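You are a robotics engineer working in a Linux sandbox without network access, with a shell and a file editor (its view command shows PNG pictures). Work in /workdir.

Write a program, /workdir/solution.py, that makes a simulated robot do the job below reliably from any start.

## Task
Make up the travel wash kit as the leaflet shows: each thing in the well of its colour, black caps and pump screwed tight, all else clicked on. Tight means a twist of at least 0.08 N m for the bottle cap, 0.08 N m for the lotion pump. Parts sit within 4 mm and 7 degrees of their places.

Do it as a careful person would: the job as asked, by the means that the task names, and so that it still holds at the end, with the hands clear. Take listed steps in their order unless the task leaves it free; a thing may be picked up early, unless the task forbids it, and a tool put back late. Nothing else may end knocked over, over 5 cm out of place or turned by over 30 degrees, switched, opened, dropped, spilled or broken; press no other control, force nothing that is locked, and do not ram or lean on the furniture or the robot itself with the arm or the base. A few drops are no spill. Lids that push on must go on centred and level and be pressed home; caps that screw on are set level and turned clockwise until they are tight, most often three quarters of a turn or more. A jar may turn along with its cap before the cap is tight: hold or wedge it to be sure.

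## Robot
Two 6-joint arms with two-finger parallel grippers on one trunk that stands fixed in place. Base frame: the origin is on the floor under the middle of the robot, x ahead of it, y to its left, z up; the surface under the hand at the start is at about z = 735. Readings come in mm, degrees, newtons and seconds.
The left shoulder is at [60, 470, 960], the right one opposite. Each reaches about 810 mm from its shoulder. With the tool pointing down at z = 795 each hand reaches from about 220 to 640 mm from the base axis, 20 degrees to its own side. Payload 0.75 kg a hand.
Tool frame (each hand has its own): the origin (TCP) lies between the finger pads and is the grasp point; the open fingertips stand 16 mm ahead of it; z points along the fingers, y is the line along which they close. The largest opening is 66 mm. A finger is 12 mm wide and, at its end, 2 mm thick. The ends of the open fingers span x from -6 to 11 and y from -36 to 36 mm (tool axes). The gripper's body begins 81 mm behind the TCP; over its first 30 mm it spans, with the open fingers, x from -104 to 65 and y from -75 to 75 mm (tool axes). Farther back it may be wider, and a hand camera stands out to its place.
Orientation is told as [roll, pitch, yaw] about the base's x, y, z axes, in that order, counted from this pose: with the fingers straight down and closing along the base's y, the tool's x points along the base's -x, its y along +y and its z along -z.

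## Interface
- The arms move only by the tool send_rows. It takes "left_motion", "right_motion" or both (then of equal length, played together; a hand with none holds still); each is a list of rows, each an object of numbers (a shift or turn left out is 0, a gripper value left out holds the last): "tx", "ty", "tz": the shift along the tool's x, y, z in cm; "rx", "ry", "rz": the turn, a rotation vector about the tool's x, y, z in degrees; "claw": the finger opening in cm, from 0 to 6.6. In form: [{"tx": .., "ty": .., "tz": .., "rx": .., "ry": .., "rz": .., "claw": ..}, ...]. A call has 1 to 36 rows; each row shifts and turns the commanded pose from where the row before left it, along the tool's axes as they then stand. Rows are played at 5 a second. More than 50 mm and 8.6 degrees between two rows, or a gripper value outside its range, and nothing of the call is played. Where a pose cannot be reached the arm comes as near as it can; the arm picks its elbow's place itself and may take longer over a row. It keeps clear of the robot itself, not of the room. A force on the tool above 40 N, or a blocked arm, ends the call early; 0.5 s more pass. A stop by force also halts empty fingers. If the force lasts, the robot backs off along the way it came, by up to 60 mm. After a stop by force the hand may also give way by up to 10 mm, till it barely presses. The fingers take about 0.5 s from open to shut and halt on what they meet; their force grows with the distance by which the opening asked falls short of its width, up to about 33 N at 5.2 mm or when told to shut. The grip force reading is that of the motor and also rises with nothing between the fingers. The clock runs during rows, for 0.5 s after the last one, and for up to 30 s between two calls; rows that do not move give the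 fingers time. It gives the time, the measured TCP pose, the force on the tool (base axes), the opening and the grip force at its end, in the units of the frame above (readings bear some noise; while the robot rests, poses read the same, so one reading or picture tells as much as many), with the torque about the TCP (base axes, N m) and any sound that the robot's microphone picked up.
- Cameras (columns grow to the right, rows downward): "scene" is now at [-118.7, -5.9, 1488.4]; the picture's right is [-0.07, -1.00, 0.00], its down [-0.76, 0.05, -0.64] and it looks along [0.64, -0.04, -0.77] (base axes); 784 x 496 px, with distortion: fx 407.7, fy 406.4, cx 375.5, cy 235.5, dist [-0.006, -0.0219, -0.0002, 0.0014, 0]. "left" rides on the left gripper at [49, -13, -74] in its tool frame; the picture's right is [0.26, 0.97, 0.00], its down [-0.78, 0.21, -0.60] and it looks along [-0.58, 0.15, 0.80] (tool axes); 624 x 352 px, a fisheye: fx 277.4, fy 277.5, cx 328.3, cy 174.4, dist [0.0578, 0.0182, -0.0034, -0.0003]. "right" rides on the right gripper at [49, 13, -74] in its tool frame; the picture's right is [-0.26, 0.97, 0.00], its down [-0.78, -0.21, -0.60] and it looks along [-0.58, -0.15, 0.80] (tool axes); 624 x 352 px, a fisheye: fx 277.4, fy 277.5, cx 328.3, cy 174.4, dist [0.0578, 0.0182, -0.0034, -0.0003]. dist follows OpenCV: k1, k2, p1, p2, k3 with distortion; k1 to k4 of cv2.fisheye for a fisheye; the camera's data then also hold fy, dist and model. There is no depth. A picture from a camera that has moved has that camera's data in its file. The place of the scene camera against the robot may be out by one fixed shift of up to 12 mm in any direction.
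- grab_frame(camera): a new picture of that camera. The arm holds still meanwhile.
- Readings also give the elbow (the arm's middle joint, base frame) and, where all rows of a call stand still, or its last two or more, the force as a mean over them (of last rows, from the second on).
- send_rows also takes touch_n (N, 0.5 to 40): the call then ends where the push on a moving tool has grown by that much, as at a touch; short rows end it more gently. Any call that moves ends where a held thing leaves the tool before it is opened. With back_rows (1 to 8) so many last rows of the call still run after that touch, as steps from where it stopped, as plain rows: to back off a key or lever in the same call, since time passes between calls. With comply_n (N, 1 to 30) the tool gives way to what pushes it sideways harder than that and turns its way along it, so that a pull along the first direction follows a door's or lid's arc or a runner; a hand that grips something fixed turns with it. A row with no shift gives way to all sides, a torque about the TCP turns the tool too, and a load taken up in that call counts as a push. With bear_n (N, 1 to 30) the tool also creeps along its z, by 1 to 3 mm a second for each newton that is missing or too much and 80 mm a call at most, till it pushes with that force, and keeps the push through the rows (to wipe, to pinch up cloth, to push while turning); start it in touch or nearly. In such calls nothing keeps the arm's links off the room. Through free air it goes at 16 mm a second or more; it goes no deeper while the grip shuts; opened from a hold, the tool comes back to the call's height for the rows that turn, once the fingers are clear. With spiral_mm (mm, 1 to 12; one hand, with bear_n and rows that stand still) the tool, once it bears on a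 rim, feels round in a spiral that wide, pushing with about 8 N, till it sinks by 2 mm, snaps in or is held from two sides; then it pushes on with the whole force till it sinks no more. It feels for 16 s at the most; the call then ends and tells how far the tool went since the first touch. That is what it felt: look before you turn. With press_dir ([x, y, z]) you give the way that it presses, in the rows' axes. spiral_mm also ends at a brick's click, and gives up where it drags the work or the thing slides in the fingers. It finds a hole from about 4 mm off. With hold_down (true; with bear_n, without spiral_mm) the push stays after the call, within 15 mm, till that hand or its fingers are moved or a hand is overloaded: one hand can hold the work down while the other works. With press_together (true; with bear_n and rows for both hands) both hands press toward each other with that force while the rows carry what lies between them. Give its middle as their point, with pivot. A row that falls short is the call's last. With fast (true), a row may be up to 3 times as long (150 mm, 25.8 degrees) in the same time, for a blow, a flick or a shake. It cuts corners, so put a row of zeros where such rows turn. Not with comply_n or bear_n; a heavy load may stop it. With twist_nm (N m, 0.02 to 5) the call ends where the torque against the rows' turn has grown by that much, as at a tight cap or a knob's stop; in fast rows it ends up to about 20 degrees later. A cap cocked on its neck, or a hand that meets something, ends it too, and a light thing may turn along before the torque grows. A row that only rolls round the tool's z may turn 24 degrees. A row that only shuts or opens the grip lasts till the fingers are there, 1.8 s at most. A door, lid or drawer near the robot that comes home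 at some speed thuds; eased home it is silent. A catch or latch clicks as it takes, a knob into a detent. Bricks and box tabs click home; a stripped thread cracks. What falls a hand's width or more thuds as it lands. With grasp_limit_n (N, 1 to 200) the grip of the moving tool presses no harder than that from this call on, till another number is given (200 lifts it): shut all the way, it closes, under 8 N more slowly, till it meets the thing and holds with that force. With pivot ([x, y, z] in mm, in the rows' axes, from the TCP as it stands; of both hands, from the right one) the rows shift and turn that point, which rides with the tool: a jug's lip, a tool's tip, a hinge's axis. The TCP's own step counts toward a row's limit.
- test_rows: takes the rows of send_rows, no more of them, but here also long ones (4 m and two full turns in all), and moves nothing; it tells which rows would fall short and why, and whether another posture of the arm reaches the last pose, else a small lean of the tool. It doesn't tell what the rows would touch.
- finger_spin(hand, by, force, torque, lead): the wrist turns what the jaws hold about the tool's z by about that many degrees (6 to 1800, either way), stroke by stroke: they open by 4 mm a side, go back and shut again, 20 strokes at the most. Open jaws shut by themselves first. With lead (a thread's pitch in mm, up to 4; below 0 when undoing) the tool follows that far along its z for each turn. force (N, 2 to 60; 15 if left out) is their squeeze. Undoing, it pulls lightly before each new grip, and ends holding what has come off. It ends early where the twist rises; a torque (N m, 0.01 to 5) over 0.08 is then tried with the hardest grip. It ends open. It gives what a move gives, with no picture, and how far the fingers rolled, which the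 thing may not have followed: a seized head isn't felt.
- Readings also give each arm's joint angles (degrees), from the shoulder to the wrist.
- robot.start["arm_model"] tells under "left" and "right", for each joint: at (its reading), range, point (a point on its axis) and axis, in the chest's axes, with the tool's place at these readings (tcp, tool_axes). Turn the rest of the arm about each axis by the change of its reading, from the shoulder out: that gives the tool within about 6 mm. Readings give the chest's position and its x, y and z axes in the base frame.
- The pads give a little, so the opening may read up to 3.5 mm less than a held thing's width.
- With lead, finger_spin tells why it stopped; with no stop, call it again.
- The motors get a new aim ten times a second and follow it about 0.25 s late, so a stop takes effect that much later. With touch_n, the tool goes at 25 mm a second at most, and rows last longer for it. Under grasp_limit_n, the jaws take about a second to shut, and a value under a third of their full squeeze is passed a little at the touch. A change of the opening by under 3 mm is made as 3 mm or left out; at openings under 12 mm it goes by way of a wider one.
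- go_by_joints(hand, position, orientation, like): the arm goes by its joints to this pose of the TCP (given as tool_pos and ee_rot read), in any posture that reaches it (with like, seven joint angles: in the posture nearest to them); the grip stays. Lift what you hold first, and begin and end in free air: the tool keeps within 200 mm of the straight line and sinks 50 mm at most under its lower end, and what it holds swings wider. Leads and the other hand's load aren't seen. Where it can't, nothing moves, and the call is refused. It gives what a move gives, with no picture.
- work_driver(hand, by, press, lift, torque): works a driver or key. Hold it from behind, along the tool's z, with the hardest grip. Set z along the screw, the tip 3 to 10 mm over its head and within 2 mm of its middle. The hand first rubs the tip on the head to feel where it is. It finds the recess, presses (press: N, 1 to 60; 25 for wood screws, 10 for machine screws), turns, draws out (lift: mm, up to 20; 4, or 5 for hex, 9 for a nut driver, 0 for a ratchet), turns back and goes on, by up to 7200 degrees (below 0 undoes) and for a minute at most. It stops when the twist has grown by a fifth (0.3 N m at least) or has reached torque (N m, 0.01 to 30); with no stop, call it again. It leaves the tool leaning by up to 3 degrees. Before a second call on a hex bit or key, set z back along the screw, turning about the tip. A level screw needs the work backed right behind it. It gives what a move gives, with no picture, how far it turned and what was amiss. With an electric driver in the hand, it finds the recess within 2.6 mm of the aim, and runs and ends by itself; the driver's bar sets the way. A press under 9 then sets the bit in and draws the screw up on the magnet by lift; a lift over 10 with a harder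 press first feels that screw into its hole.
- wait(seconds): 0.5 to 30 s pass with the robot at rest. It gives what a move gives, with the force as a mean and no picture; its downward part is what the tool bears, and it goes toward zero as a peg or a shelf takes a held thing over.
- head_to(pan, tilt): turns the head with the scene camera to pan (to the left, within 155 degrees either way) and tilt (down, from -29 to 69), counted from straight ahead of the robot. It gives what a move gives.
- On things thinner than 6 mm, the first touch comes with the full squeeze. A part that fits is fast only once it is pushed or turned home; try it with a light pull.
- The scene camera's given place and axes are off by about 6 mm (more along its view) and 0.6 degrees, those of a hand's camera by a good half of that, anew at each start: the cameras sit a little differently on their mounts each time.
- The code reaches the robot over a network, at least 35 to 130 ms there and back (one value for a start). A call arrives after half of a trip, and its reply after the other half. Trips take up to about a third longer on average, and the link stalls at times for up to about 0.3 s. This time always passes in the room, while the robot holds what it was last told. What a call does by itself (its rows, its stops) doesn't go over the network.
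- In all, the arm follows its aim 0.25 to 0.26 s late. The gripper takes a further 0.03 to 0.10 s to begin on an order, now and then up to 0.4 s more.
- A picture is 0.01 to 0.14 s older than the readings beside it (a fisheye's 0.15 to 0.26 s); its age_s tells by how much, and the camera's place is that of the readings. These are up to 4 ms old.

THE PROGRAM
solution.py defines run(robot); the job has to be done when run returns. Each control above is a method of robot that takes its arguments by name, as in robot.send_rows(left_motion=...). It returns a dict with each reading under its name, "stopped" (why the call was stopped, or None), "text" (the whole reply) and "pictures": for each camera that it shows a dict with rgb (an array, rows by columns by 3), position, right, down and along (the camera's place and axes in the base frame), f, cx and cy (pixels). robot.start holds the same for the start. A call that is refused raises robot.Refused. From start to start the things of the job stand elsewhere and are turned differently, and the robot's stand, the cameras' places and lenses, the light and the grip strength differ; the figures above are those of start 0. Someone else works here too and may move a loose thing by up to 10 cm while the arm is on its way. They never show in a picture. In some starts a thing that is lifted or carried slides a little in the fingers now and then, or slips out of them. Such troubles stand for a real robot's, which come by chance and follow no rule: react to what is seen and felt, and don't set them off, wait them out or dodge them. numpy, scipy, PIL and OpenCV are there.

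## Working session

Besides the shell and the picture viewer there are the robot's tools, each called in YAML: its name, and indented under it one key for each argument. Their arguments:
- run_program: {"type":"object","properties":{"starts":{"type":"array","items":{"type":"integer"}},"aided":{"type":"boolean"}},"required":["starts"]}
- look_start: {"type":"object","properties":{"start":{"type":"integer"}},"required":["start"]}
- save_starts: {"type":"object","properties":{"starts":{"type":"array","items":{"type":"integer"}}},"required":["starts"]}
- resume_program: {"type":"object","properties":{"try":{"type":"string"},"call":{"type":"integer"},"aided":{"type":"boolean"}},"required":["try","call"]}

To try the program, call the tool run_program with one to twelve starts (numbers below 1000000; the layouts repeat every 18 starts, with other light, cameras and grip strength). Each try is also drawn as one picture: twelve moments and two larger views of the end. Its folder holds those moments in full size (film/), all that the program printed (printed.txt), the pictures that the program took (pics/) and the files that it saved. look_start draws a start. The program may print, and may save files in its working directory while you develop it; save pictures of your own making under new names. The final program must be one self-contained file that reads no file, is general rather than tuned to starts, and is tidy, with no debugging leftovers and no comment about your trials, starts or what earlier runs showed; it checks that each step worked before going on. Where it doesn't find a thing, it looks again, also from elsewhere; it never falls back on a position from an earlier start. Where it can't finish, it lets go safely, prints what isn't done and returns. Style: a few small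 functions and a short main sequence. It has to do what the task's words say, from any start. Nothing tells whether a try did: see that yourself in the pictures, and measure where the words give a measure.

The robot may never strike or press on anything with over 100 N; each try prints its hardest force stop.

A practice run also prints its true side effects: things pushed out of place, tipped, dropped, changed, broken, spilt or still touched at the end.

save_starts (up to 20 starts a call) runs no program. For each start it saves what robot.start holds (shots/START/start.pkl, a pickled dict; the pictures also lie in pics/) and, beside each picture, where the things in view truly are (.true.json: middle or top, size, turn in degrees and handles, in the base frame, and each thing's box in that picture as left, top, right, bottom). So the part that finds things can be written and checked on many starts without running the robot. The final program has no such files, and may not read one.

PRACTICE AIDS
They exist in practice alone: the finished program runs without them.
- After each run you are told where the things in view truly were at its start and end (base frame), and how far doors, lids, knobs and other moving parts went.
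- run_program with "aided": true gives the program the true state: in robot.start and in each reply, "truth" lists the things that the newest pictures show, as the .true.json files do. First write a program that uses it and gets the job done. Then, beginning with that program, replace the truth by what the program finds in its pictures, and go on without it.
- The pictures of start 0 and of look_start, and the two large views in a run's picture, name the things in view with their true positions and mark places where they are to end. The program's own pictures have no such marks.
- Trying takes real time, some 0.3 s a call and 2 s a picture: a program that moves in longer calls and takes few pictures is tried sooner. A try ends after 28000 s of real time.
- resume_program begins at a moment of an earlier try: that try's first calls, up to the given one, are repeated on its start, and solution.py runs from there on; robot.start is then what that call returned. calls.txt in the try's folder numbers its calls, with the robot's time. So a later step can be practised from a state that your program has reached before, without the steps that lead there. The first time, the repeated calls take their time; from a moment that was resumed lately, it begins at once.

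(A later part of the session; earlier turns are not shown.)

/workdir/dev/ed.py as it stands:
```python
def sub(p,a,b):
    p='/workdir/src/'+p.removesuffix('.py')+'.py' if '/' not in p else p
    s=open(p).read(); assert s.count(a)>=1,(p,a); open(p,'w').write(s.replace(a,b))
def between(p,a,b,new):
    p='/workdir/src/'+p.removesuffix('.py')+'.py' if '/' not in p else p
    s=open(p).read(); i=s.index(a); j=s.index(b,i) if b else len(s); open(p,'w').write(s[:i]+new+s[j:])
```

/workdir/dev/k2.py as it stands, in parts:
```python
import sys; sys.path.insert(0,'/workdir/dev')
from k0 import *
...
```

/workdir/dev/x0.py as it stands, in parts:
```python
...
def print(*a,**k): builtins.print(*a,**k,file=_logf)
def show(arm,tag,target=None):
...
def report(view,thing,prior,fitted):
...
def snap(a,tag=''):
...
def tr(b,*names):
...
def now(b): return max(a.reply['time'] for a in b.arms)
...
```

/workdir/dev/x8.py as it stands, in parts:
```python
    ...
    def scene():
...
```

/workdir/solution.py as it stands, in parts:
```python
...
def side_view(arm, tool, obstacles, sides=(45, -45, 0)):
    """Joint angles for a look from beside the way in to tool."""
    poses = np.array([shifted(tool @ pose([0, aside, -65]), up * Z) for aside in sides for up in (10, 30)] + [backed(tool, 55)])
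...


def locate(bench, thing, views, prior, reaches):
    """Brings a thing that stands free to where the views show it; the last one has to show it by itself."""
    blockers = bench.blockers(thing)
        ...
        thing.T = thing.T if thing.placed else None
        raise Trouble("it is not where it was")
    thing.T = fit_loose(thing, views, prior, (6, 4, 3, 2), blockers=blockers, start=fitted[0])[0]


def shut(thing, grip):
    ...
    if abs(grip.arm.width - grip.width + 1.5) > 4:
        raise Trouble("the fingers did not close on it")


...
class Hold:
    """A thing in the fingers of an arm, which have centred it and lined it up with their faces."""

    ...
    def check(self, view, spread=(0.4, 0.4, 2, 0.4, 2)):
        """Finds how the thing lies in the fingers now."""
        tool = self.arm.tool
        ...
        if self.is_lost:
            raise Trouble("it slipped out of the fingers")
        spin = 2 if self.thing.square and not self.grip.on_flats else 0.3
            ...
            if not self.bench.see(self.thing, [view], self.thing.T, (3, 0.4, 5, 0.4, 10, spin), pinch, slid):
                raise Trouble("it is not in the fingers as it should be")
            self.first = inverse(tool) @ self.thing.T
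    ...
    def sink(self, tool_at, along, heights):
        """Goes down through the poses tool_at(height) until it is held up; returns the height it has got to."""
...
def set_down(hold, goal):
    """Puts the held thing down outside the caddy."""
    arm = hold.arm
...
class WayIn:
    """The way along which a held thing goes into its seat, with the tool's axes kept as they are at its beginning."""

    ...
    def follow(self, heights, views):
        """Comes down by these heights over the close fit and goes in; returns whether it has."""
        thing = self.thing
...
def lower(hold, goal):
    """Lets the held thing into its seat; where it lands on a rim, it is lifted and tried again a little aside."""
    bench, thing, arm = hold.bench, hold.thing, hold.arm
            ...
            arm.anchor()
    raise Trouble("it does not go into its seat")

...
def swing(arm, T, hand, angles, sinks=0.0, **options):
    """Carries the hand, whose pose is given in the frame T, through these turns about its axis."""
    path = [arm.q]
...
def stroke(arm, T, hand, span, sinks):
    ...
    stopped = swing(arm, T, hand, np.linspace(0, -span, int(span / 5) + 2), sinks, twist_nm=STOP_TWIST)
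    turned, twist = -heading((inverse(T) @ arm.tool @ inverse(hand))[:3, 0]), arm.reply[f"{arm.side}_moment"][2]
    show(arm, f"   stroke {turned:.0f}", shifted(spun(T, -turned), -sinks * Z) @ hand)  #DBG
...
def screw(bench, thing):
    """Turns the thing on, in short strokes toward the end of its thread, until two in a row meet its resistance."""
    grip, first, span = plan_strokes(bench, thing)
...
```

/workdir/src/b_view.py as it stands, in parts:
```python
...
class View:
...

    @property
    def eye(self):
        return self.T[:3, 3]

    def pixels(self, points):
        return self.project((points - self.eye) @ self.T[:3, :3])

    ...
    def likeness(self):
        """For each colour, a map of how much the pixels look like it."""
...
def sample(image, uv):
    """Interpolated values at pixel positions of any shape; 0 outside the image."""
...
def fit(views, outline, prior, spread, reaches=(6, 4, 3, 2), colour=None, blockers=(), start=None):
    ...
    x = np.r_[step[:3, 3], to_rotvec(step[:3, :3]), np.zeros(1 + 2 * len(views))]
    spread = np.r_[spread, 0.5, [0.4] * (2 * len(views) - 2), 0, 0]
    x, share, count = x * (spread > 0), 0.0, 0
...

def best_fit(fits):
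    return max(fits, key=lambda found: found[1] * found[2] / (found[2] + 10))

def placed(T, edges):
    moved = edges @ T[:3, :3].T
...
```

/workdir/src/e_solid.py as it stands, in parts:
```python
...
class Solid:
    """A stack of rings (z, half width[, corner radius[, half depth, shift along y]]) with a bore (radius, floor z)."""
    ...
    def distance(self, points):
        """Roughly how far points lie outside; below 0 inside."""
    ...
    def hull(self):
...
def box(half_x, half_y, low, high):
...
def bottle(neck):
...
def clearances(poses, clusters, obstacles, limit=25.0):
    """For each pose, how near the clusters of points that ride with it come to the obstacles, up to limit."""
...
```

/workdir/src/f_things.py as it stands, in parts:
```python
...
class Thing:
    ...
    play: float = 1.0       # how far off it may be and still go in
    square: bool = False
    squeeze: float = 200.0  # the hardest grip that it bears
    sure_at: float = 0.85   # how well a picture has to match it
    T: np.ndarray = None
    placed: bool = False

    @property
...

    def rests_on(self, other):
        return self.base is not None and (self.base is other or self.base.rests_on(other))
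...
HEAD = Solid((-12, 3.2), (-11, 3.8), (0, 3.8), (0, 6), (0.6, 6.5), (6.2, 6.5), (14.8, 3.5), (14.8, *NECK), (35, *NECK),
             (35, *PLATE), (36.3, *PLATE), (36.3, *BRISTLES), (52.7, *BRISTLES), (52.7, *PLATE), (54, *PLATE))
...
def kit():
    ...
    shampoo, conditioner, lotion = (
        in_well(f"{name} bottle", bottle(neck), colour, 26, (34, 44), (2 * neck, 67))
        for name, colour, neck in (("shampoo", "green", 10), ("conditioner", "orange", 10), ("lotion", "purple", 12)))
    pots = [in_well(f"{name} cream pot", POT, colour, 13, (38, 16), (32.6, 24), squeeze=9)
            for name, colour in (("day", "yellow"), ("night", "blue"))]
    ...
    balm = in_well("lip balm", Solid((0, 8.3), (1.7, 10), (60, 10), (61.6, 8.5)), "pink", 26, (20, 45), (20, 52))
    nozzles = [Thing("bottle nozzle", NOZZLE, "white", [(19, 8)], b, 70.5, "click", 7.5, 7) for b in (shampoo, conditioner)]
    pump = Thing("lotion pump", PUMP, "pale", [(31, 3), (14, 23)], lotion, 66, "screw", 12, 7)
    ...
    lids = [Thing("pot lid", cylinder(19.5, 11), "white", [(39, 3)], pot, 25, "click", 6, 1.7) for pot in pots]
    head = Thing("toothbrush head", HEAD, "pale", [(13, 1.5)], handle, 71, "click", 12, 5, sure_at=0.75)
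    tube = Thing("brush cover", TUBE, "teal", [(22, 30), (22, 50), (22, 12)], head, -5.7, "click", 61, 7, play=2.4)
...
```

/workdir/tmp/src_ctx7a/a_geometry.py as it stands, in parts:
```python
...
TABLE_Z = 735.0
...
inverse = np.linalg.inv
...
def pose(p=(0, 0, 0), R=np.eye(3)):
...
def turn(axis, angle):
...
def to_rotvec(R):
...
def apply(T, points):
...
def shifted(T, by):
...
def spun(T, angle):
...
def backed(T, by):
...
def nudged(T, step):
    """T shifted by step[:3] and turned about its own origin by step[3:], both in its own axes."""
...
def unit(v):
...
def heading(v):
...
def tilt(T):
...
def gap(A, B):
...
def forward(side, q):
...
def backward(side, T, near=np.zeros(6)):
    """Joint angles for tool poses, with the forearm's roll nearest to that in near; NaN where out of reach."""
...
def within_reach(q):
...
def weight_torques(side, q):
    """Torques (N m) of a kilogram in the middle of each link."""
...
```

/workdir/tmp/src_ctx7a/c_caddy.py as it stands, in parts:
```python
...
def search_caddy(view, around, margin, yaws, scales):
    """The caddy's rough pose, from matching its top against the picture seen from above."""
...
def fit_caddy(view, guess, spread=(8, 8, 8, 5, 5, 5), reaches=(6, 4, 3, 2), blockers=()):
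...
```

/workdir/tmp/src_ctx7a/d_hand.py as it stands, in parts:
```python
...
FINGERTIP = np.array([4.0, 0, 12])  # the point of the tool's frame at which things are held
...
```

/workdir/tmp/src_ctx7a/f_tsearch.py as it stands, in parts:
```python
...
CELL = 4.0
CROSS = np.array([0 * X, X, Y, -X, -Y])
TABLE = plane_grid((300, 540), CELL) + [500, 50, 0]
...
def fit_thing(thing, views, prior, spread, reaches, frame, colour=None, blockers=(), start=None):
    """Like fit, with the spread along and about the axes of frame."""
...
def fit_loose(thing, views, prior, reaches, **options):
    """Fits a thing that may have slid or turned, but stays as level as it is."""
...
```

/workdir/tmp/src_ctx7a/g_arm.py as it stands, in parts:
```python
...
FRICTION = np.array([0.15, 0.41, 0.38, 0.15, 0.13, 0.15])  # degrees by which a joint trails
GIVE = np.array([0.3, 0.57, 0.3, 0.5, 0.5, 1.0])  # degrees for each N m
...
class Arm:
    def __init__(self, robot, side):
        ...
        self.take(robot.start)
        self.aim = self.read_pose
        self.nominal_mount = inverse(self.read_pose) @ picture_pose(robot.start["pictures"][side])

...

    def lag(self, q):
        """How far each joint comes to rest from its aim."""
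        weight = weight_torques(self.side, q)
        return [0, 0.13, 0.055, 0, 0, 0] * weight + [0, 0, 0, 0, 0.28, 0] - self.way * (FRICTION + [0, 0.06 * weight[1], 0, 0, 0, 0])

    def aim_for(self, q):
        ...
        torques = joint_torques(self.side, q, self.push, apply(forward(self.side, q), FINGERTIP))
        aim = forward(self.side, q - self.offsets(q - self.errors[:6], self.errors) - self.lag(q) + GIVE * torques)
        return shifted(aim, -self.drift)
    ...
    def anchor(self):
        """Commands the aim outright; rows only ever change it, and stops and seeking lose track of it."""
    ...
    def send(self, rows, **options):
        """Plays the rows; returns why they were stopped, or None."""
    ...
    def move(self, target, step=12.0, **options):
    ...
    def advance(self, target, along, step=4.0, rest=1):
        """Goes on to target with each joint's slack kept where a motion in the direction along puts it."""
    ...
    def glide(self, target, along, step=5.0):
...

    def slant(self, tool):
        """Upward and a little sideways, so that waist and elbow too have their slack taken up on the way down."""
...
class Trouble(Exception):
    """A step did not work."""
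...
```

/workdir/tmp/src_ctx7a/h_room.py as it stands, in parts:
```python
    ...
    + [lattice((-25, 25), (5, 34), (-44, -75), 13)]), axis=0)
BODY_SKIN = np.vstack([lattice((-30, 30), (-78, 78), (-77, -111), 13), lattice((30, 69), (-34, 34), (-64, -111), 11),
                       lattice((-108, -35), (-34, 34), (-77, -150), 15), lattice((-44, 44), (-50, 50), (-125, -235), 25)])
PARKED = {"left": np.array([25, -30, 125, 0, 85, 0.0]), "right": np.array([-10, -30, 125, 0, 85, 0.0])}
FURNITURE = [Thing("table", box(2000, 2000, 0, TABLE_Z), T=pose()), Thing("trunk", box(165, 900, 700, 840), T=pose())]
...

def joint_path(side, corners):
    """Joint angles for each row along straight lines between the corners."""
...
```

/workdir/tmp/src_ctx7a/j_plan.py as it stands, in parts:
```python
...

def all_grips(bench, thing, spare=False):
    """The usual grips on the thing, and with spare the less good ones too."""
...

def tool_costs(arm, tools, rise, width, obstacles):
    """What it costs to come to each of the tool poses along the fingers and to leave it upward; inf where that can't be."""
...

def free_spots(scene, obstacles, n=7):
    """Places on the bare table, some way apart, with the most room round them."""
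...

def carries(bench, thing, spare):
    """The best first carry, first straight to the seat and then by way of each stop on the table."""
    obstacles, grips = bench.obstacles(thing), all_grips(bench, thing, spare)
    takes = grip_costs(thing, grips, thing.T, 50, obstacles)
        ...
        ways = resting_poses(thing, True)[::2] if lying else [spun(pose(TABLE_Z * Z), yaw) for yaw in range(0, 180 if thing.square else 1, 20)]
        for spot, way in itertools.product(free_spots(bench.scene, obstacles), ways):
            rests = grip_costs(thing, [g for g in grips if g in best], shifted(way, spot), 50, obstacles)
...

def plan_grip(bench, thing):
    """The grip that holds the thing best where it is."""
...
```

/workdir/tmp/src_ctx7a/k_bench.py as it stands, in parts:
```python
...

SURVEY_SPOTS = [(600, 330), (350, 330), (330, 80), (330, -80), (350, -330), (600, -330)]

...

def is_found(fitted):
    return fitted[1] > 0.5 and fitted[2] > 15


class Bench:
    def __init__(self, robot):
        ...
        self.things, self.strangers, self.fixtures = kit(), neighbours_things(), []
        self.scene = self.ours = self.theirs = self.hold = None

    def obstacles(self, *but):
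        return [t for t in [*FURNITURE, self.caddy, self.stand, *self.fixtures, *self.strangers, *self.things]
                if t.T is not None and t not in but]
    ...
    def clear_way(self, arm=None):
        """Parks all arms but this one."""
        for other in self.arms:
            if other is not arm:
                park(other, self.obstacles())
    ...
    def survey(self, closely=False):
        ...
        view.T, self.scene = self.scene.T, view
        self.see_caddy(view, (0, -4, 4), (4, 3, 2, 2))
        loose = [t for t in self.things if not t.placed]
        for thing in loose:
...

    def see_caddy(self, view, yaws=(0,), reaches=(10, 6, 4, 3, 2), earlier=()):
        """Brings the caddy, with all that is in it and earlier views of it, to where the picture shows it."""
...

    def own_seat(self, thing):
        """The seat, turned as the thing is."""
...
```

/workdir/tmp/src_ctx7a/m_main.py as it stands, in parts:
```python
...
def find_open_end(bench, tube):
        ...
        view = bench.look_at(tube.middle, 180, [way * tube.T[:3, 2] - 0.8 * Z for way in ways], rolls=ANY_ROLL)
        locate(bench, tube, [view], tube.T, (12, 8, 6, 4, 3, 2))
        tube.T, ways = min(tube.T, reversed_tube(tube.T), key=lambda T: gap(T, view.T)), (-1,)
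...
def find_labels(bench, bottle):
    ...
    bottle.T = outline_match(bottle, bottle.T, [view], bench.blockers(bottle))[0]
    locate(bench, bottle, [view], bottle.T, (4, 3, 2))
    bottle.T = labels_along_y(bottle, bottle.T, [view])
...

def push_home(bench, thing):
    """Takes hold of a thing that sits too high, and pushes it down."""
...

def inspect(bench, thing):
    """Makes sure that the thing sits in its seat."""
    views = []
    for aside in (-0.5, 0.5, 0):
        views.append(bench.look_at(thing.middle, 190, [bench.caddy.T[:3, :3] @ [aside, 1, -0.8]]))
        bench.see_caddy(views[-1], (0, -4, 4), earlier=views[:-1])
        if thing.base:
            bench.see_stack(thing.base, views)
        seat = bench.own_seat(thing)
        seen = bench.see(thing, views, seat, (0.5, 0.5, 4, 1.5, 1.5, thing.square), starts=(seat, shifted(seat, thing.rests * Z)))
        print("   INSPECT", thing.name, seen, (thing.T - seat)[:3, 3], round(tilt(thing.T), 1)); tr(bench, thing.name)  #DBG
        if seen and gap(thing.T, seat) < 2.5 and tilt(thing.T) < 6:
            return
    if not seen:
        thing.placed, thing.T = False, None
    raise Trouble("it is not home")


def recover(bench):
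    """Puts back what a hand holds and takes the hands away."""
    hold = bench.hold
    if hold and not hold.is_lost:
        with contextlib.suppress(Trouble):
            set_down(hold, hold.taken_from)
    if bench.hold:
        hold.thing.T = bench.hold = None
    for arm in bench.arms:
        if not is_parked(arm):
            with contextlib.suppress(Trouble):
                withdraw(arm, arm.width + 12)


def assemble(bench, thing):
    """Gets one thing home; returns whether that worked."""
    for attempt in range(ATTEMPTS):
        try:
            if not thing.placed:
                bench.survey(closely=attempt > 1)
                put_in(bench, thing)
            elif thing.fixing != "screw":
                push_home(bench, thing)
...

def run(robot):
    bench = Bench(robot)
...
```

```bash
cd /workdir && python3 - <<'E'
import sys; sys.path.insert(0,'dev')
from ed import *
# ---- view
sub('b_view','spread = np.r_[spread, 0.5, [0.4]','spread = np.r_[spread, 0.15, [0.4]')
between('b_view','def best_fit(fits)','def placed(','''def worth(fitted):
    return fitted[1] * fitted[2] / (fitted[2] + 10)


def best_fit(fits, enough=1.0):
    """The best of the fits, or the first that is good enough."""
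    tried = []
    for fitted in fits:
        tried.append(fitted)
        if worth(fitted) > enough:
            break
    return max(tried, key=worth)


''')
# ---- arm
sub('g_arm','''    def lag(self, q):
        """How far each joint comes to rest from its aim."""
        weight = weight_torques(self.side, q)
        return [0, 0.13, 0.055, 0, 0, 0] * weight + [0, 0, 0, 0, 0.28, 0] - self.way * (FRICTION''','''    def lag(self, q, way):
        """How far each joint comes to rest from its aim."""
        weight = weight_torques(self.side, q)
        return [0, 0.13, 0.055, 0, 0, 0] * weight + [0, 0, 0, 0, 0.28, 0] - way * (FRICTION''')
sub('g_arm','self.lag(q) + GIVE','self.lag(q, self.way) + GIVE')
sub('g_arm','''                self.aim = self.read_pose
                return''','''                self.aim = forward(self.side, self.read - 0.8 * self.lag(self.read, 0))
                return''')
sub('g_arm','''    def slant(self, tool):''','''    def sink(self, tool_at, along, force, lowest=-6.0):
        """Goes down through the poses tool_at(height) until it pushes with this force, or something snaps in."""
        push, self.heard_snap = 0.0, False
        while push < force and self.height(tool_at) > lowest and not self.heard_snap:
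            self.push, target = -push * Z, tool_at(self.height(tool_at) - 2.5)
            stopped = self.advance(target, along)
            show(self, f"   down {push:.1f}", tool_at(0))  #DBG
            if stopped:
                break
            miss = (self.tool - target)[:3, 3]
            self.drift[:2] += 0.8 * (miss - np.clip(miss, -0.3, 0.3))[:2]
            push = max(push + min(miss[2], 3) * min(0.25 + 0.1 * push, 0.7), 0)

    def height(self, tool_at):
        return self.tool[2, 3] - tool_at(0)[2, 3]

    def ease(self):
        """Stops pushing, and stays where it is."""
        self.push = np.zeros(3)
        self.follow([self.q], rest=0)

    def slant(self, tool):''')
# ---- room
between('h_room','BODY_SKIN = ','PARKED =','''BODY = [((-30, 30), (-78, 78), (-111, -77)), ((30, 69), (-34, 34), (-111, -64)), ((-108, -35), (-34, 34), (-150, -77)),
        ((-44, 44), (-50, 50), (-235, -125))]
BODY_SKIN = np.vstack([lattice(*block, step) for block, step in zip(BODY, (13, 11, 15, 25))])
''')
sub('h_room','def joint_path(','''def shut_hand(tool):
    """A hand with shut fingers, as obstacles for the other one."""
    blocks = [Thing("hand", box((x[1] - x[0]) / 2, y[1], *z), T=tool @ pose(np.mean(x) * X)) for x, y, z in BODY]
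    return blocks + [Thing("hand", Solid((-77, 25, 1, 34), (-35, 25, 1, 32), (17, 9, 1, 2)), T=tool)]


def joint_path(''')
# ---- things
sub('f_things','''    square: bool = False
''','''    pushed: tuple = None    # the opening and the height of the fingertips that push it home, if not shut and on its top
    square: bool = False
''')
sub('f_things','''    placed: bool = False
''','''    placed: bool = False    # whether it is on its seat
    fast: bool = False      # whether it has gone in all the way
    misfits: int = 0        # how often it was found to sit wrong
''')
sub('f_things','''    def rests_on(self, other):''','''    @property
    def lowest(self):
        """The thing at the bottom of its stack."""
        return self.base.lowest if self.base else self

    def rests_on(self, other):''')
sub('f_things','(34, 44), (2 * neck, 67))','(34, 44), (2 * neck, 67), pushed=(15, 78))')
sub('f_things','(32.6, 24), squeeze=9)','(32.6, 26), pushed=(28, 31), squeeze=9)')
sub('f_things','''b, 70.5, "click", 7.5, 7) for b''','''b, 70.5, "click", 7.5, 7, pushed=(10.5, 12.8))
               for b''')
sub('f_things','[(19, 8)]','[(19.4, 8.5)]')
sub('f_things','12, 5, sure_at=0.75','12, 5, pushed=(0, 15), sure_at=0.75')
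# ---- plan
between('j_plan','def all_grips(','def tool_costs(','''def hand_poses(height, faces, leans):
    """Poses of the tool with the fingers on the z axis and the lowest corner of their tips at this height."""
    return [pose((height + 4.9 * abs(R[2, 0]) + 5.3 * abs(R[2, 2])) * Z - R @ FINGERTIP, R)
            for R in itertools.starmap(hand_axes, itertools.product(faces, leans))]


def all_grips(arms, thing, spare=False):
    """The usual grips on the thing, and with spare the less good ones too."""
    leans, grips = range(-138, 139, 6) if thing.lies else range(0, 73, 6), []
    for arm, k, play in itertools.product(arms, range(len(thing.holds) if spare else 1), (15, 8)[:1 + spare]):
        width, height = thing.holds[k]
        faces = range(0, 360, 12) if thing.shape is HEAD else range(0, 180, 10 if k else 90) if thing.square else (0,)
        grips += [Grip(arm, hand, width, width + play, thing.square and not k, 3 * (k > 0) + 1.5 * (play < 15))
                  for hand in hand_poses(height, faces, leans)]
    return grips


def all_pushes(arms, thing):
    """The ways to set the fingertips on the thing from above."""
    width, height = thing.pushed or (0, thing.shape.high)
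    hands = hand_poses(height, range(0, 360 // len(thing.alike), 12), range(0, 73, 6))
    return [Grip(arm, hand, width, max(width + 6, 22), False, 0) for arm in arms for hand in hands]


def posture_cost(q):
    """How awkward the arm is at these joint angles; inf if it can't work there."""
    _, shoulder, elbow, roll, bend, spin = np.moveaxis(q, -1, 0)
    strains = np.maximum([(shoulder - 56) / 4, (58 - elbow) / 14, (26 - abs(bend)) / 8, abs(roll) / 90, abs(spin) / 140], 0)
    return np.where(within_reach(q) & (abs(bend) > 11) & (shoulder < 64), (strains ** 2).sum(0), np.inf)


''')
between('j_plan','def free_spots(','def carries(','''def free_spots(bench, obstacles, n=7):
    """Places on the bare table, some way apart, with the most room round them."""
    bare = (sample(bench.scene.likeness["bare"], bench.scene.pixels(TABLE + TABLE_Z * Z)) > 0.5) & bench.ours & (TABLE[..., 1] > -340)
    room = np.min([CELL * cv2.distanceTransform(np.pad(bare, 1).astype(np.uint8), cv2.DIST_L2, 5)[1:-1, 1:-1] + 10,
                   *(thing.distance(TABLE + (TABLE_Z + 8) * Z) for thing in obstacles if thing not in FURNITURE)], axis=0)
    merit, spots = (np.minimum(room, 70) - 0.05 * np.linalg.norm(TABLE - [370, 0, 0], axis=2)) * (room > 38), []
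    while len(spots) < n and merit.max() > 0:
        spots.append(TABLE[np.unravel_index(merit.argmax(), merit.shape)])
        merit[np.linalg.norm(TABLE - spots[-1], axis=2) < 80] = 0
    return spots


''')
sub('j_plan','free_spots(bench.scene, obstacles)','free_spots(bench, obstacles)')
sub('j_plan','all_grips(bench, thing, spare)','all_grips(bench.arms, thing, spare)')
between('j_plan','def plan_grip(',None,'''def plan_push(bench, thing):
    """The best way to set the fingertips on the thing where it is."""
    costs = grip_costs(thing, all_pushes(bench.arms, thing), thing.T, 0, bench.obstacles(thing))
    if not costs:
        raise Trouble("no hand has room to push it")
    _, grip, thing.T, _ = cheapest(costs, costs)
    return grip


def corner_holds(bench, arm):
    """For some leans, the best pose of the tool in which this arm bears on its corner of the caddy, with its cost."""
    corner = bench.caddy.T @ pose([-101 if arm.side == "left" else 101, -53, 0])
    for lean in range(15, 61, 15):
        tools = corner @ np.array(hand_poses(0, range(0, 360, 10), [lean]))
        costs = tool_costs(arm, tools, 20, 0, bench.obstacles())
        if costs.min() < np.inf:
            yield costs.min(), tools[costs.argmin()]


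def stroke_options(arm, thing, obstacles):
    """The ways in which the arm can turn the thing: merit, grip, the spin at which a stroke begins and how far it goes."""
    spins = np.arange(-180, 300, 6)
    for grip in all_grips([arm], thing):
        tools = np.array([spun(pose(thing.T[:3, 3]), spin) for spin in spins]) @ grip.hand
        costs = tool_costs(arm, tools, 0, grip.opening, obstacles)
        costs[1:][abs(np.diff(backward(arm.side, tools), axis=0)).max(1) > 20] = np.inf
        for steps in range(5, 17):
            windows = np.lib.stride_tricks.sliding_window_view(costs, steps + 1)
            merit = steps / (8 + windows.mean(1) + windows.max(1))
            yield merit.max(), grip, spins[merit.argmax() + steps], 6 * steps


def plan_strokes(bench, thing):
    """Which arm holds the caddy and in which pose, and how the other one turns the thing."""
    options = [(merit / (1 + cost / 40), helper, tool, *strokes)
               for arm, helper in itertools.permutations(bench.arms) for cost, tool in corner_holds(bench, helper)
               for merit, *strokes in stroke_options(arm, thing, bench.obstacles(thing) + shut_hand(tool)) if merit]
    if not options:
        raise Trouble("no hand has room to turn it")
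    best = max(options, key=lambda option: option[0])  #DBG
    print("  strokes", best[3].arm.side, round(180 - tilt(best[3].hand)), int(best[4]), best[5], "helper", round(180 - tilt(best[2])), round(best[0], 2))  #DBG
    return max(options, key=lambda option: option[0])[1:]
''')
# ---- bench
sub('k_bench','''def is_found(fitted):
    return fitted[1] > 0.5 and fitted[2] > 15


''','')
sub('k_bench','''SURVEY_SPOTS =''','''FOUND, CERTAIN = 0.47, 0.8  # the worth of a fit
SURVEY_SPOTS =''')
sub('k_bench','self.theirs = self.hold = None','self.theirs = self.hold = self.helper = None')
sub('k_bench','''        return [t for t in [*FURNITURE, self.caddy, self.stand, *self.fixtures, *self.strangers, *self.things]''','''        hand = shut_hand(self.helper.tool) if self.helper else []
        return [t for t in [*FURNITURE, self.caddy, self.stand, *self.fixtures, *self.strangers, *self.things, *hand]''')
sub('k_bench','''"""Parks all arms but this one."""
        for other in self.arms:
            if other is not arm:''','''"""Parks the arms, but for this one and one that holds the caddy."""
        for other in self.arms:
            if other not in (arm, self.helper):''')
sub('k_bench','''        self.see_caddy(view, (0, -4, 4), (4, 3, 2, 2))
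''','''        if not self.see_caddy(view, (4, 3, 2, 2), far=True):
            raise Trouble("the caddy is not in sight")
''')
between('k_bench','    def see_caddy(','    def own_seat(','''    def see_caddy(self, view, reaches=(10, 6, 4, 3, 2), earlier=(), far=False):
        """Brings the caddy, with all that is in it and earlier views of it, to where the picture shows it, if it does."""
        def guesses():
            yield from (spun(levelled(self.caddy.T), yaw) for yaw in (0, -4, 4))
            if far:
                yield search_caddy(view, levelled(self.caddy.T), 120, range(-30, 31, 3), (1,))

        for guess in guesses():
            blockers = [replace(t, T=guess @ inverse(self.caddy.T) @ t.T) if t.placed else t for t in self.blockers(self.caddy)]
            T, share, count = fit_caddy(view, guess, (3, 3, 0.3, 0.1, 0.1, 1), reaches, blockers)
            print("      caddy", T[:3, 3] - self.caddy.T[:3, 3], to_rotvec((T @ inverse(self.caddy.T))[:3, :3]), round(share, 2), count)  #DBG
            if share > 0.7 and count > 30:
                self.move_caddy(T @ inverse(self.caddy.T), earlier)
                return True
        return False

    def see_caddy_by(self, thing, view, earlier=()):
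        """Like see_caddy, where the picture shows only this thing in it."""
        T = thing.T
        seen = self.see(thing, [view], T, (3, 3, 1, 0, 0, 0), starts=[shifted(T, 4 * way) for way in CROSS[1:]])
        step, thing.T = thing.T @ inverse(T), T
        self.move_caddy(step, earlier)
        return seen

    def see(self, thing, views, prior, spread, frame=None, starts=(), at_least=FOUND):
        """Brings the thing to where the pictures show it and returns how well they do, or 0.

        spread is along and about the axes of frame.
        """
        fitted = best_fit((fit_thing(thing, views, prior, spread, (8, 6, 4, 3, 2), prior if frame is None else frame,
                                     blockers=self.blockers(thing), start=start) for start in (thing.T, *starts)), CERTAIN)
        report(views[-1], thing, prior, fitted)  #DBG
        if worth(fitted) < at_least:
            return 0.0
        thing.T = fitted[0]
        return worth(fitted)

''')
E
cat > src/l_skills.py <<'E'
# ---------------------------------------------------------------- taking and putting

RETRY_SHIFTS = [(0, 0), (0, 0), (1, 0), (-1, 0), (0.5, 0.9), (-0.5, -0.9), (0.5, -0.9), (-0.5, 0.9), (2, 0), (-2, 0)]
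TOUCH, PRESS, HARD_PRESS = 2.0, 9.0, 16.0  # N, on top of the joints' friction


def side_view(arm, tool, obstacles, sides=(45, -45, 0), load=FINGERTIP[None]):
    """Joint angles for a look from beside the way in to tool."""
    poses = np.array([shifted(tool @ pose([0, aside, -65]), up * Z) for aside in sides for up in (10, 30, 50)] + [backed(tool, 55)])
    q = backward(arm.side, poses, backward(arm.side, tool))
    room = np.minimum(hand_room(poses, 66, obstacles), clearances(poses, load[None], obstacles))
    return q[np.argmin(posture_cost(q) + 12 * np.exp(-room / 8) + 0.4 * np.arange(len(poses)))]


def locate(bench, thing, views, prior, reach=8):
    """Brings a thing that stands free to where the views show it; the last one has to show it by itself."""
    blockers = bench.blockers(thing)
    starts = [shifted(thing.T, reach / 2 * np.array([x, y, 0])) for x, y in itertools.product((0, -1, 1), repeat=2)]
    fitted = best_fit((fit_loose(thing, views[-1:], prior, (reach, 6, 4, 3, 2), blockers=blockers, start=T) for T in starts), CERTAIN)
    report(views[-1], thing, prior, fitted)  #DBG
    if worth(fitted) < FOUND:
        thing.T = thing.T if thing.placed else None
        raise Trouble("it is not where it was")
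    thing.T = fit_loose(thing, views, prior, (6, 4, 3, 2), blockers=blockers, start=fitted[0])[0]


def shut(thing, grip):
    grip.arm.send([{"claw": 0.0}, {}, {}], grasp_limit_n=thing.squeeze)
    show(grip.arm, "   gripped", thing.T @ grip.hand)  #DBG
    if abs(grip.arm.width - grip.width + 1.5) > 4:
        raise Trouble("the fingers did not close on it")


def withdraw(arm, width):
    arm.ease()
    arm.send([{"claw": min(width, 66) / 10}, {}])
    arm.move(backed(arm.tool, 45), 10, rest=0)


def close_in(bench, thing, grip, over=0.0):
    """Brings the open fingers to the grip, or so far over it, looking at the thing on the way."""
    arm, prior, views = grip.arm, thing.T, []
    bench.clear_way(arm)
    travel(arm, side_view(arm, prior @ grip.hand, bench.obstacles()), bench.obstacles(), width=grip.opening)
    for backs in ((45,), (22, 14), (6, 0)):
        views.append(arm.look())
        locate(bench, thing, views, prior, 12 if len(views) == 1 else 8)
        if len(views) < 3:
            R = turn(Z, to_rotvec((thing.T @ inverse(prior))[:3, :3])[2]) @ (prior @ grip.hand)[:3, :3]
        tool = pose(apply(thing.T @ grip.hand, FINGERTIP) - R @ FINGERTIP + over * Z, R)
        if len(views) == 1:
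            arm.move(backed(tool, 55))
        for back in backs:
            arm.glide(backed(tool, back), tool[:3, 2], 7)
    return shifted(tool, -over * Z)


class Hold:
    """A thing in the fingers of an arm, which have centred it and lined it up with their faces."""

    def __init__(self, bench, thing, grip):
        self.bench, self.thing, self.grip, self.arm, self.taken_from = bench, thing, grip, grip.arm, thing.T
        found = inverse(grip.arm.tool) @ thing.T
        axis = unit(found[:3, 2] * [1, 0, 1])
        self.pinch = pose(FINGERTIP, np.column_stack([np.cross(Y, axis), Y, axis]))
        spin = heading(self.pinch[:3, :3].T @ found[:3, 0])
        height = apply(inverse(found), FINGERTIP)[2]
        origin = apply(found, height * Z) * [1, 0, 1] - height * axis
        self.held = self.first = spun(pose(origin, self.pinch[:3, :3]), 90 * round(spin / 90) if grip.on_flats else spin)

    @property
    def is_lost(self):
        return self.arm.width < self.grip.width / 2

    def check(self, view, spread=(0.4, 0.4, 0.6, 0.4, 0.8)):
        """Finds how the thing lies in the fingers now."""
        tool, thing = self.arm.tool, self.thing
        thing.T, pinch = tool @ self.held, tool @ self.pinch
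        if self.is_lost:
            raise Trouble("it slipped out of the fingers")
        spin = 2 if thing.square and not self.grip.on_flats else 0.3
        stayed = self.bench.see(thing, [view], tool @ self.first, (*spread, spin), pinch)
        slid = [nudged(pinch, (x, 0, z, 0, angle, 0)) @ inverse(pinch) @ thing.T
                for angle, x, z in itertools.product((0, -12, 12), (0, -5, 5), (0, -4, 4, -8, -12, -16))]
        if stayed < CERTAIN - 0.05 and self.bench.see(thing, [view], thing.T, (2, 0.4, 6, 0.4, 5, spin), pinch, slid, max(stayed + 0.08, FOUND)):
            self.first = inverse(tool) @ thing.T
        elif not stayed:
            raise Trouble("it is not in the fingers as it should be")
        self.held = inverse(tool) @ thing.T

    def tool_for(self, T):
        return T @ inverse(self.held)

    @property
    def load(self):
        return apply(self.held, self.thing.shape.hull())

    def travel(self, q):
        travel(self.arm, q, self.bench.obstacles(self.thing), self.load)

    def comes_off(self):
        """Lifts the thing a little off its base; where that comes along, both are set down again."""
        lowest, tool = self.thing.lowest, self.arm.tool
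        seat = lowest.T
        self.arm.move(shifted(tool, 9 * Z), 4, rest=2)
        self.bench.see(lowest, [self.arm.look()], seat, (1, 1, 5, 1, 1, 1), starts=[shifted(seat, z * Z) for z in (9, 5, 13)])
        risen, lowest.T = lowest.T[2, 3] - seat[2, 3], seat
        if risen > 3:
            self.arm.sink(lambda height: shifted(tool, height * Z), -Z, TOUCH)
        return risen <= 3

    def let_go(self):
        self.thing.T, self.bench.hold = self.arm.tool @ self.held, None
        withdraw(self.arm, self.grip.opening)


def take(bench, thing, grip):
    close_in(bench, thing, grip)
    shut(thing, grip)
    hold = bench.hold = Hold(bench, thing, grip)
    if thing.base and gap(thing.T, bench.seat(thing)) < thing.meets + 3 and not hold.comes_off():
        hold.let_go()
        thing.placed = True
        raise Trouble("it does not come off again")
    grip.arm.move(shifted(grip.arm.tool, 50 * Z), 8, rest=2)
    hold.check(grip.arm.look(), (0.7, 0.5, 0.7, 0.4, 0.8))
    hold.first = hold.held
    return hold


def set_down(hold, goal):
    """Puts the held thing down outside the caddy."""
    arm = hold.arm
    hold.travel(backward(arm.side, shifted(hold.tool_for(goal), 35 * Z)))
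    with contextlib.suppress(Trouble):
        hold.check(arm.look())
    target = hold.tool_for(goal)
    for height in (20, 12, 6):
        arm.glide(shifted(target, height * Z), -Z)
    arm.sink(lambda height: shifted(target, height * Z), -Z, TOUCH / 2)
    hold.let_go()
    hold.thing.T = pose([*hold.thing.T[:2, 3], goal[2, 3]], goal[:3, :3])


class WayIn:
    """The way along which a held thing goes into its seat, with the tool's axes kept as they are at its beginning."""

    def __init__(self, hold, goal, shift):
        self.hold, self.bench, self.thing, self.arm = hold, hold.bench, hold.thing, hold.arm
        tool = hold.tool_for(pose(goal[:3, 3], turn(Z, heading((self.bench.caddy.T @ goal)[:3, 0]))))
        self.axes, self.slant = tool[:3, :3], self.arm.slant(pose(self.bench.seat(self.thing)[:3, 3] - goal[:3, 3]) @ tool)
        self.shift = self.thing.play * (shift[0] * np.cross(Z, tool[:3, 1]) + shift[1] * tool[:3, 1])

    def tool_at(self, height):
        thing, tip = self.thing, max(self.thing.shape.low, -self.thing.meets) * Z
        point = apply(self.bench.seat(thing), height * Z + tip) + np.clip(height - thing.meets, 0, 16) * (self.slant - Z)
        return pose(point + self.shift - self.axes @ apply(self.hold.held, tip), self.axes)

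    @property
    def height(self):
        return self.arm.height(self.tool_at)

    def look(self, views):
        bench, base, view = self.bench, self.thing.base, self.arm.look()
        self.hold.check(view)
        if bench.see_caddy(view, earlier=views) or base and bench.see_caddy_by(base.lowest, view, views):
            views.append(view)
        if base and views:
            bench.see_stack(base, views)

    def follow(self, heights, views):
        """Comes down by these heights over the close fit and goes in; returns whether it has."""
        thing, arm = self.thing, self.arm
        for height in heights:
            if height > 5:
                self.look(views)
                if tilt(thing.T) > 2.5:
                    return False
            arm.glide(self.tool_at(thing.meets + height), -self.slant)
        arm.sink(self.tool_at, -self.slant, TOUCH, thing.rests - 6)
        if self.height > max(thing.rests + 2.5, thing.meets - 5):
            return False
        if thing.fixing == "click" and not arm.heard_snap:
            arm.sink(self.tool_at, -self.slant, PRESS, -1.5)
        thing.fast = arm.heard_snap or thing.fixing == "well"
        return thing.fast or thing.meets - thing.rests > 3


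def lower(hold, goal):
    """Lets the held thing into its seat; where it lands on a rim, it is lifted and tried again a little aside."""
    bench, thing, arm = hold.bench, hold.thing, hold.arm
    goal = inverse(bench.caddy.T) @ goal
    way, views, lead = WayIn(hold, goal, (0, 0)), [], bench.entry(thing) - thing.meets
    if tilt(hold.grip.hand) < 125:  # the camera looks too nearly level to see the seat from over it
        for side in (45, -45):
            hold.travel(side_view(arm, way.tool_at(20), bench.obstacles(thing), [side], hold.load))
            way.look(views)
    hold.travel(backward(arm.side, way.tool_at(thing.meets + max(lead + 22, 30))))
    heights = [lead + 10, lead + 3] * int(lead > 12) + [15, 9, 5.5, 3.5, 1.5]
    for shift in RETRY_SHIFTS:
        way = WayIn(hold, goal, shift)
        if way.follow(heights, views):
            return
        snap(arm, "blocked")  #DBG
        arm.ease()
        if thing.base and way.height < thing.meets + 2 and not hold.comes_off():
            return
        if way.height < thing.meets + 16:
            heights, arm.drift = [11, 7, 4, 1.5], np.zeros(3)
            arm.move(way.tool_at(thing.meets + 17), 6, rest=0)
            arm.anchor()
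            views.clear()
    raise Trouble("it does not go into its seat")


def push_home(bench, thing):
    """Sets the fingertips on a thing that has not gone in all the way, and pushes it down."""
    grip = plan_push(bench, thing)
    arm, tool = grip.arm, close_in(bench, thing, grip, 3)
    arm.send([{"claw": grip.width / 10}, {}, {}], grasp_limit_n=thing.squeeze)
    arm.sink(lambda height: shifted(tool, height * Z), -Z, HARD_PRESS if thing.base else PRESS / 2, -thing.meets - 6)
    thing.fast = arm.heard_snap or thing.fixing == "well"
    snap(arm, "pushed")  #DBG
    withdraw(arm, grip.opening)


# ---------------------------------------------------------------- screwing

PITCH = 3.0
TIGHT_READING = 0.28  # N m, together with the joints' friction


def hold_caddy(bench, arm, tool):
    """Bears on the caddy with shut fingers."""
    on_caddy = inverse(bench.caddy.T) @ tool
    bench.clear_way(arm)
    travel(arm, backward(arm.side, backed(tool, 55), backward(arm.side, tool)), bench.obstacles(), width=0)
    bench.see_caddy(arm.look())
    tool = bench.caddy.T @ on_caddy
    for back in (30, 15, 5):
        arm.glide(backed(tool, back), tool[:3, 2], 7)
    arm.sink(lambda height: shifted(tool, height * Z), -Z, PRESS * 0.7)
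    bench.helper = arm


def swing(arm, T, hand, angles, sinks=0.0, **options):
    """Carries the hand, whose pose is given in the frame T, through these turns about its axis."""
    path = [arm.q]
    for angle, depth in zip(angles, np.linspace(0, sinks, len(angles))):
        path.append(backward(arm.side, shifted(spun(T, angle), -depth * Z) @ hand, path[-1]))
    if not within_reach(np.array(path[1:])).all() or arm.follow(path[2:], **options):
        raise Trouble("the hand cannot turn it")


def stroke(arm, T, hand, span, sinks):
    """Turns what the fingers hold clockwise, bearing down lightly; returns the twist that is read at the end."""
    arm.push = -3.5 * Z
    arm.follow([arm.q], rest=0)
    swing(arm, T, hand, np.linspace(0, -span, int(span / 5) + 2), sinks, rest=0)
    twist = arm.reply[f"{arm.side}_moment"][2]
    show(arm, f"   stroke {span:.0f}", shifted(spun(T, -span), -sinks * Z) @ hand)  #DBG
    arm.ease()
    return twist


def screw(bench, thing):
    """Turns the thing on, in short strokes toward the end of its thread, until two in a row meet its resistance."""
    helper, corner, grip, first, span = plan_strokes(bench, thing)
    hold_caddy(bench, helper, corner)
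    arm, hand = grip.arm, grip.hand
    left = np.clip((thing.T - bench.seat(thing))[2, 3], 0, thing.rests) * 360 / PITCH
    thing.T, resisted = spun(pose(thing.T[:3, 3]), first), 0
    close_in(bench, thing, grip)
    while left > -190:
        shut(thing, grip)
        T, angle = spun(pose(thing.T[:3, 3]), first), np.clip(left + 20, 30, span)
        sinks = np.clip(left + 60, 0, angle) * PITCH / 360
        resists = stroke(arm, T, hand, angle, sinks) > TIGHT_READING
        left, resisted = left - angle, resisted + 1 if resists and left < 150 else 0
        print("      left", round(left), resists); tr(bench, thing.name, thing.base.name, "caddy")  #DBG
        thing.T = T = shifted(T, -sinks * Z)
        arm.send([{"claw": grip.opening / 10}])
        swing(arm, T, backed(hand, 7), np.linspace(-angle, 0, int(angle / 7) + 2), rest=2)
        bench.see(thing, [arm.look()], T, (2, 2, 1, 0, 0, 0))
        arm.glide(thing.T @ hand, (T @ hand)[:3, 2], 7)
    withdraw(arm, grip.opening)
    withdraw(helper, 0)
    bench.helper, thing.fast = None, True
E
python3 - <<'E'
import sys; sys.path.insert(0,'/workdir/dev')
from ed import *
sub('m_main','locate(bench, tube, [view], tube.T, (12, 8, 6, 4, 3, 2))','locate(bench, tube, [view], tube.T, 12)')
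sub('m_main','locate(bench, bottle, [view], bottle.T, (4, 3, 2))','locate(bench, bottle, [view], bottle.T, 6)')
between('m_main','def push_home(','def run(','''def inspect(bench, thing):
    """Makes sure that the thing sits in its seat; one that does not is driven home once more, and then put in anew."""
    views = []
    for aside in (-0.5, 0.5, 0):
        views.append(bench.look_at(thing.middle, 190, [bench.caddy.T[:3, :3] @ [aside, 1, -0.8]]))
        bench.see_caddy(views[-1], earlier=views[:-1], far=True)
        if thing.base:
            bench.see_stack(thing.base, views)
        seat = bench.own_seat(thing)
        starts = [shifted(seat, z * Z) for z in np.arange(0, min(thing.meets, 26) + 3, 3)]
        seen = bench.see(thing, views, seat, (0.5, 0.5, 4, 1.5, 1.5, thing.square), starts=starts)
        print("   INSPECT", thing.name, bool(seen), (thing.T - seat)[:3, 3], round(tilt(thing.T), 1)); tr(bench, thing.name)  #DBG
        if seen and gap(thing.T, seat) < (2.5 if thing.fast else 1) and tilt(thing.T) < 6:
            return
    thing.misfits += 1
    thing.placed, thing.fast, thing.T = bool(seen and thing.misfits % 2), False, thing.T if seen else None
    raise Trouble("it is not home")


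def recover(bench):
    """Puts back what a hand holds and takes the hands away."""
    hold = bench.hold
    if hold:
        with contextlib.suppress(Trouble):
            hold.arm.ease()
            hold.arm.move(shifted(hold.arm.tool, 45 * Z), 8)
            if not hold.is_lost:
                set_down(hold, hold.taken_from)
    if bench.hold:
        hold.thing.T = None
    bench.hold = bench.helper = None
    for arm in bench.arms:
        if not is_parked(arm):
            with contextlib.suppress(Trouble):
                withdraw(arm, arm.width + 12)


def assemble(bench, thing):
    """Gets one thing home; returns whether that worked."""
    for attempt in range(ATTEMPTS):
        try:
            if not thing.placed:
                bench.survey(closely=attempt > 1)
                put_in(bench, thing)
            if not thing.fast:
                (screw if thing.fixing == "screw" else push_home)(bench, thing)
            inspect(bench, thing)
            return True
        except Trouble as trouble:
            print(f"{thing.name}: {trouble}")
            recover(bench)
    return False


''')
E
grep -n "is_found\|worth" src/*.py | grep -v "^src/b_view" | cut -c1-140; cat dev/sm.sh
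```

```text
src/k_bench.py:3:FOUND, CERTAIN = 0.47, 0.8  # the worth of a fit
src/k_bench.py:157:        if worth(fitted) < at_least:
src/k_bench.py:160:        return worth(fitted)
src/l_skills.py:21:    if worth(fitted) < FOUND:
#!/bin/bash
# usage: sm.sh RUN  -> one compact line per thing
python3 - "$@" <<'P'
import sys,glob,re
for d in sorted(glob.glob(f'/workdir/runs/{sys.argv[1]}*')):
    out=['--- '+d.split('/')[-1]]
    for l in open(d+'/log.txt'):
        l=l.rstrip()
        if l.startswith('====='): m=re.match(r'===== (.*) t (\d+)',l); out.append(f'{m[1][-11:]}@{m[2]}')
        elif m:=re.match(r'  plan .* ([\d.]+) (left|right) (\d+) w .* (True|False)',l): out[-1]+=f' {m[2][0].upper()}{m[3]}'+('' if m[4]=='True' else '>stage')
        elif m:=re.match(r'   INSPECT .* (True|False) \[(.*)\] ([\d.]+)',l): out[-1]+=f' z{float(m[2].split()[2]):.1f}/t{m[3]}' if m[1]=='True' else ' unseen'
        elif m:=re.match(r'\s+#o (\d+) blocked',l): out[-1]+=f' BLOCK(o{m[1]})'
        elif m:=re.match(r'\s+press (\d+)',l): out[-1]=re.sub(r' p\d+( snap)?$',r'\1',out[-1])+f' p{m[1]}'
        elif m:=re.match(r'\s+left (-?\d+) (True|False)',l): out[-1]+=f' {m[1]}{"!" if m[2]=="True" else ""}' if int(m[1])<60 or m[2]=='True' else ''
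        elif m:=re.match(r'\s+TEXT \d+ (.*)',l): out[-1]+=' snap' if m[1]=='heard: snap' else f' <{m[1][:75]}>'
        elif m:=re.match(r'\s+hollow ([-\d.e]+)',l): out[-1]+=f' h{float(m[1]):.2f}'

        elif re.match(r'[a-zA-Z]',l): out[-1]+=' ['+(l.split(': ')[-1] if l[0].islower() else l)[:90]+']'
    print(' | '.join(out))
P
```

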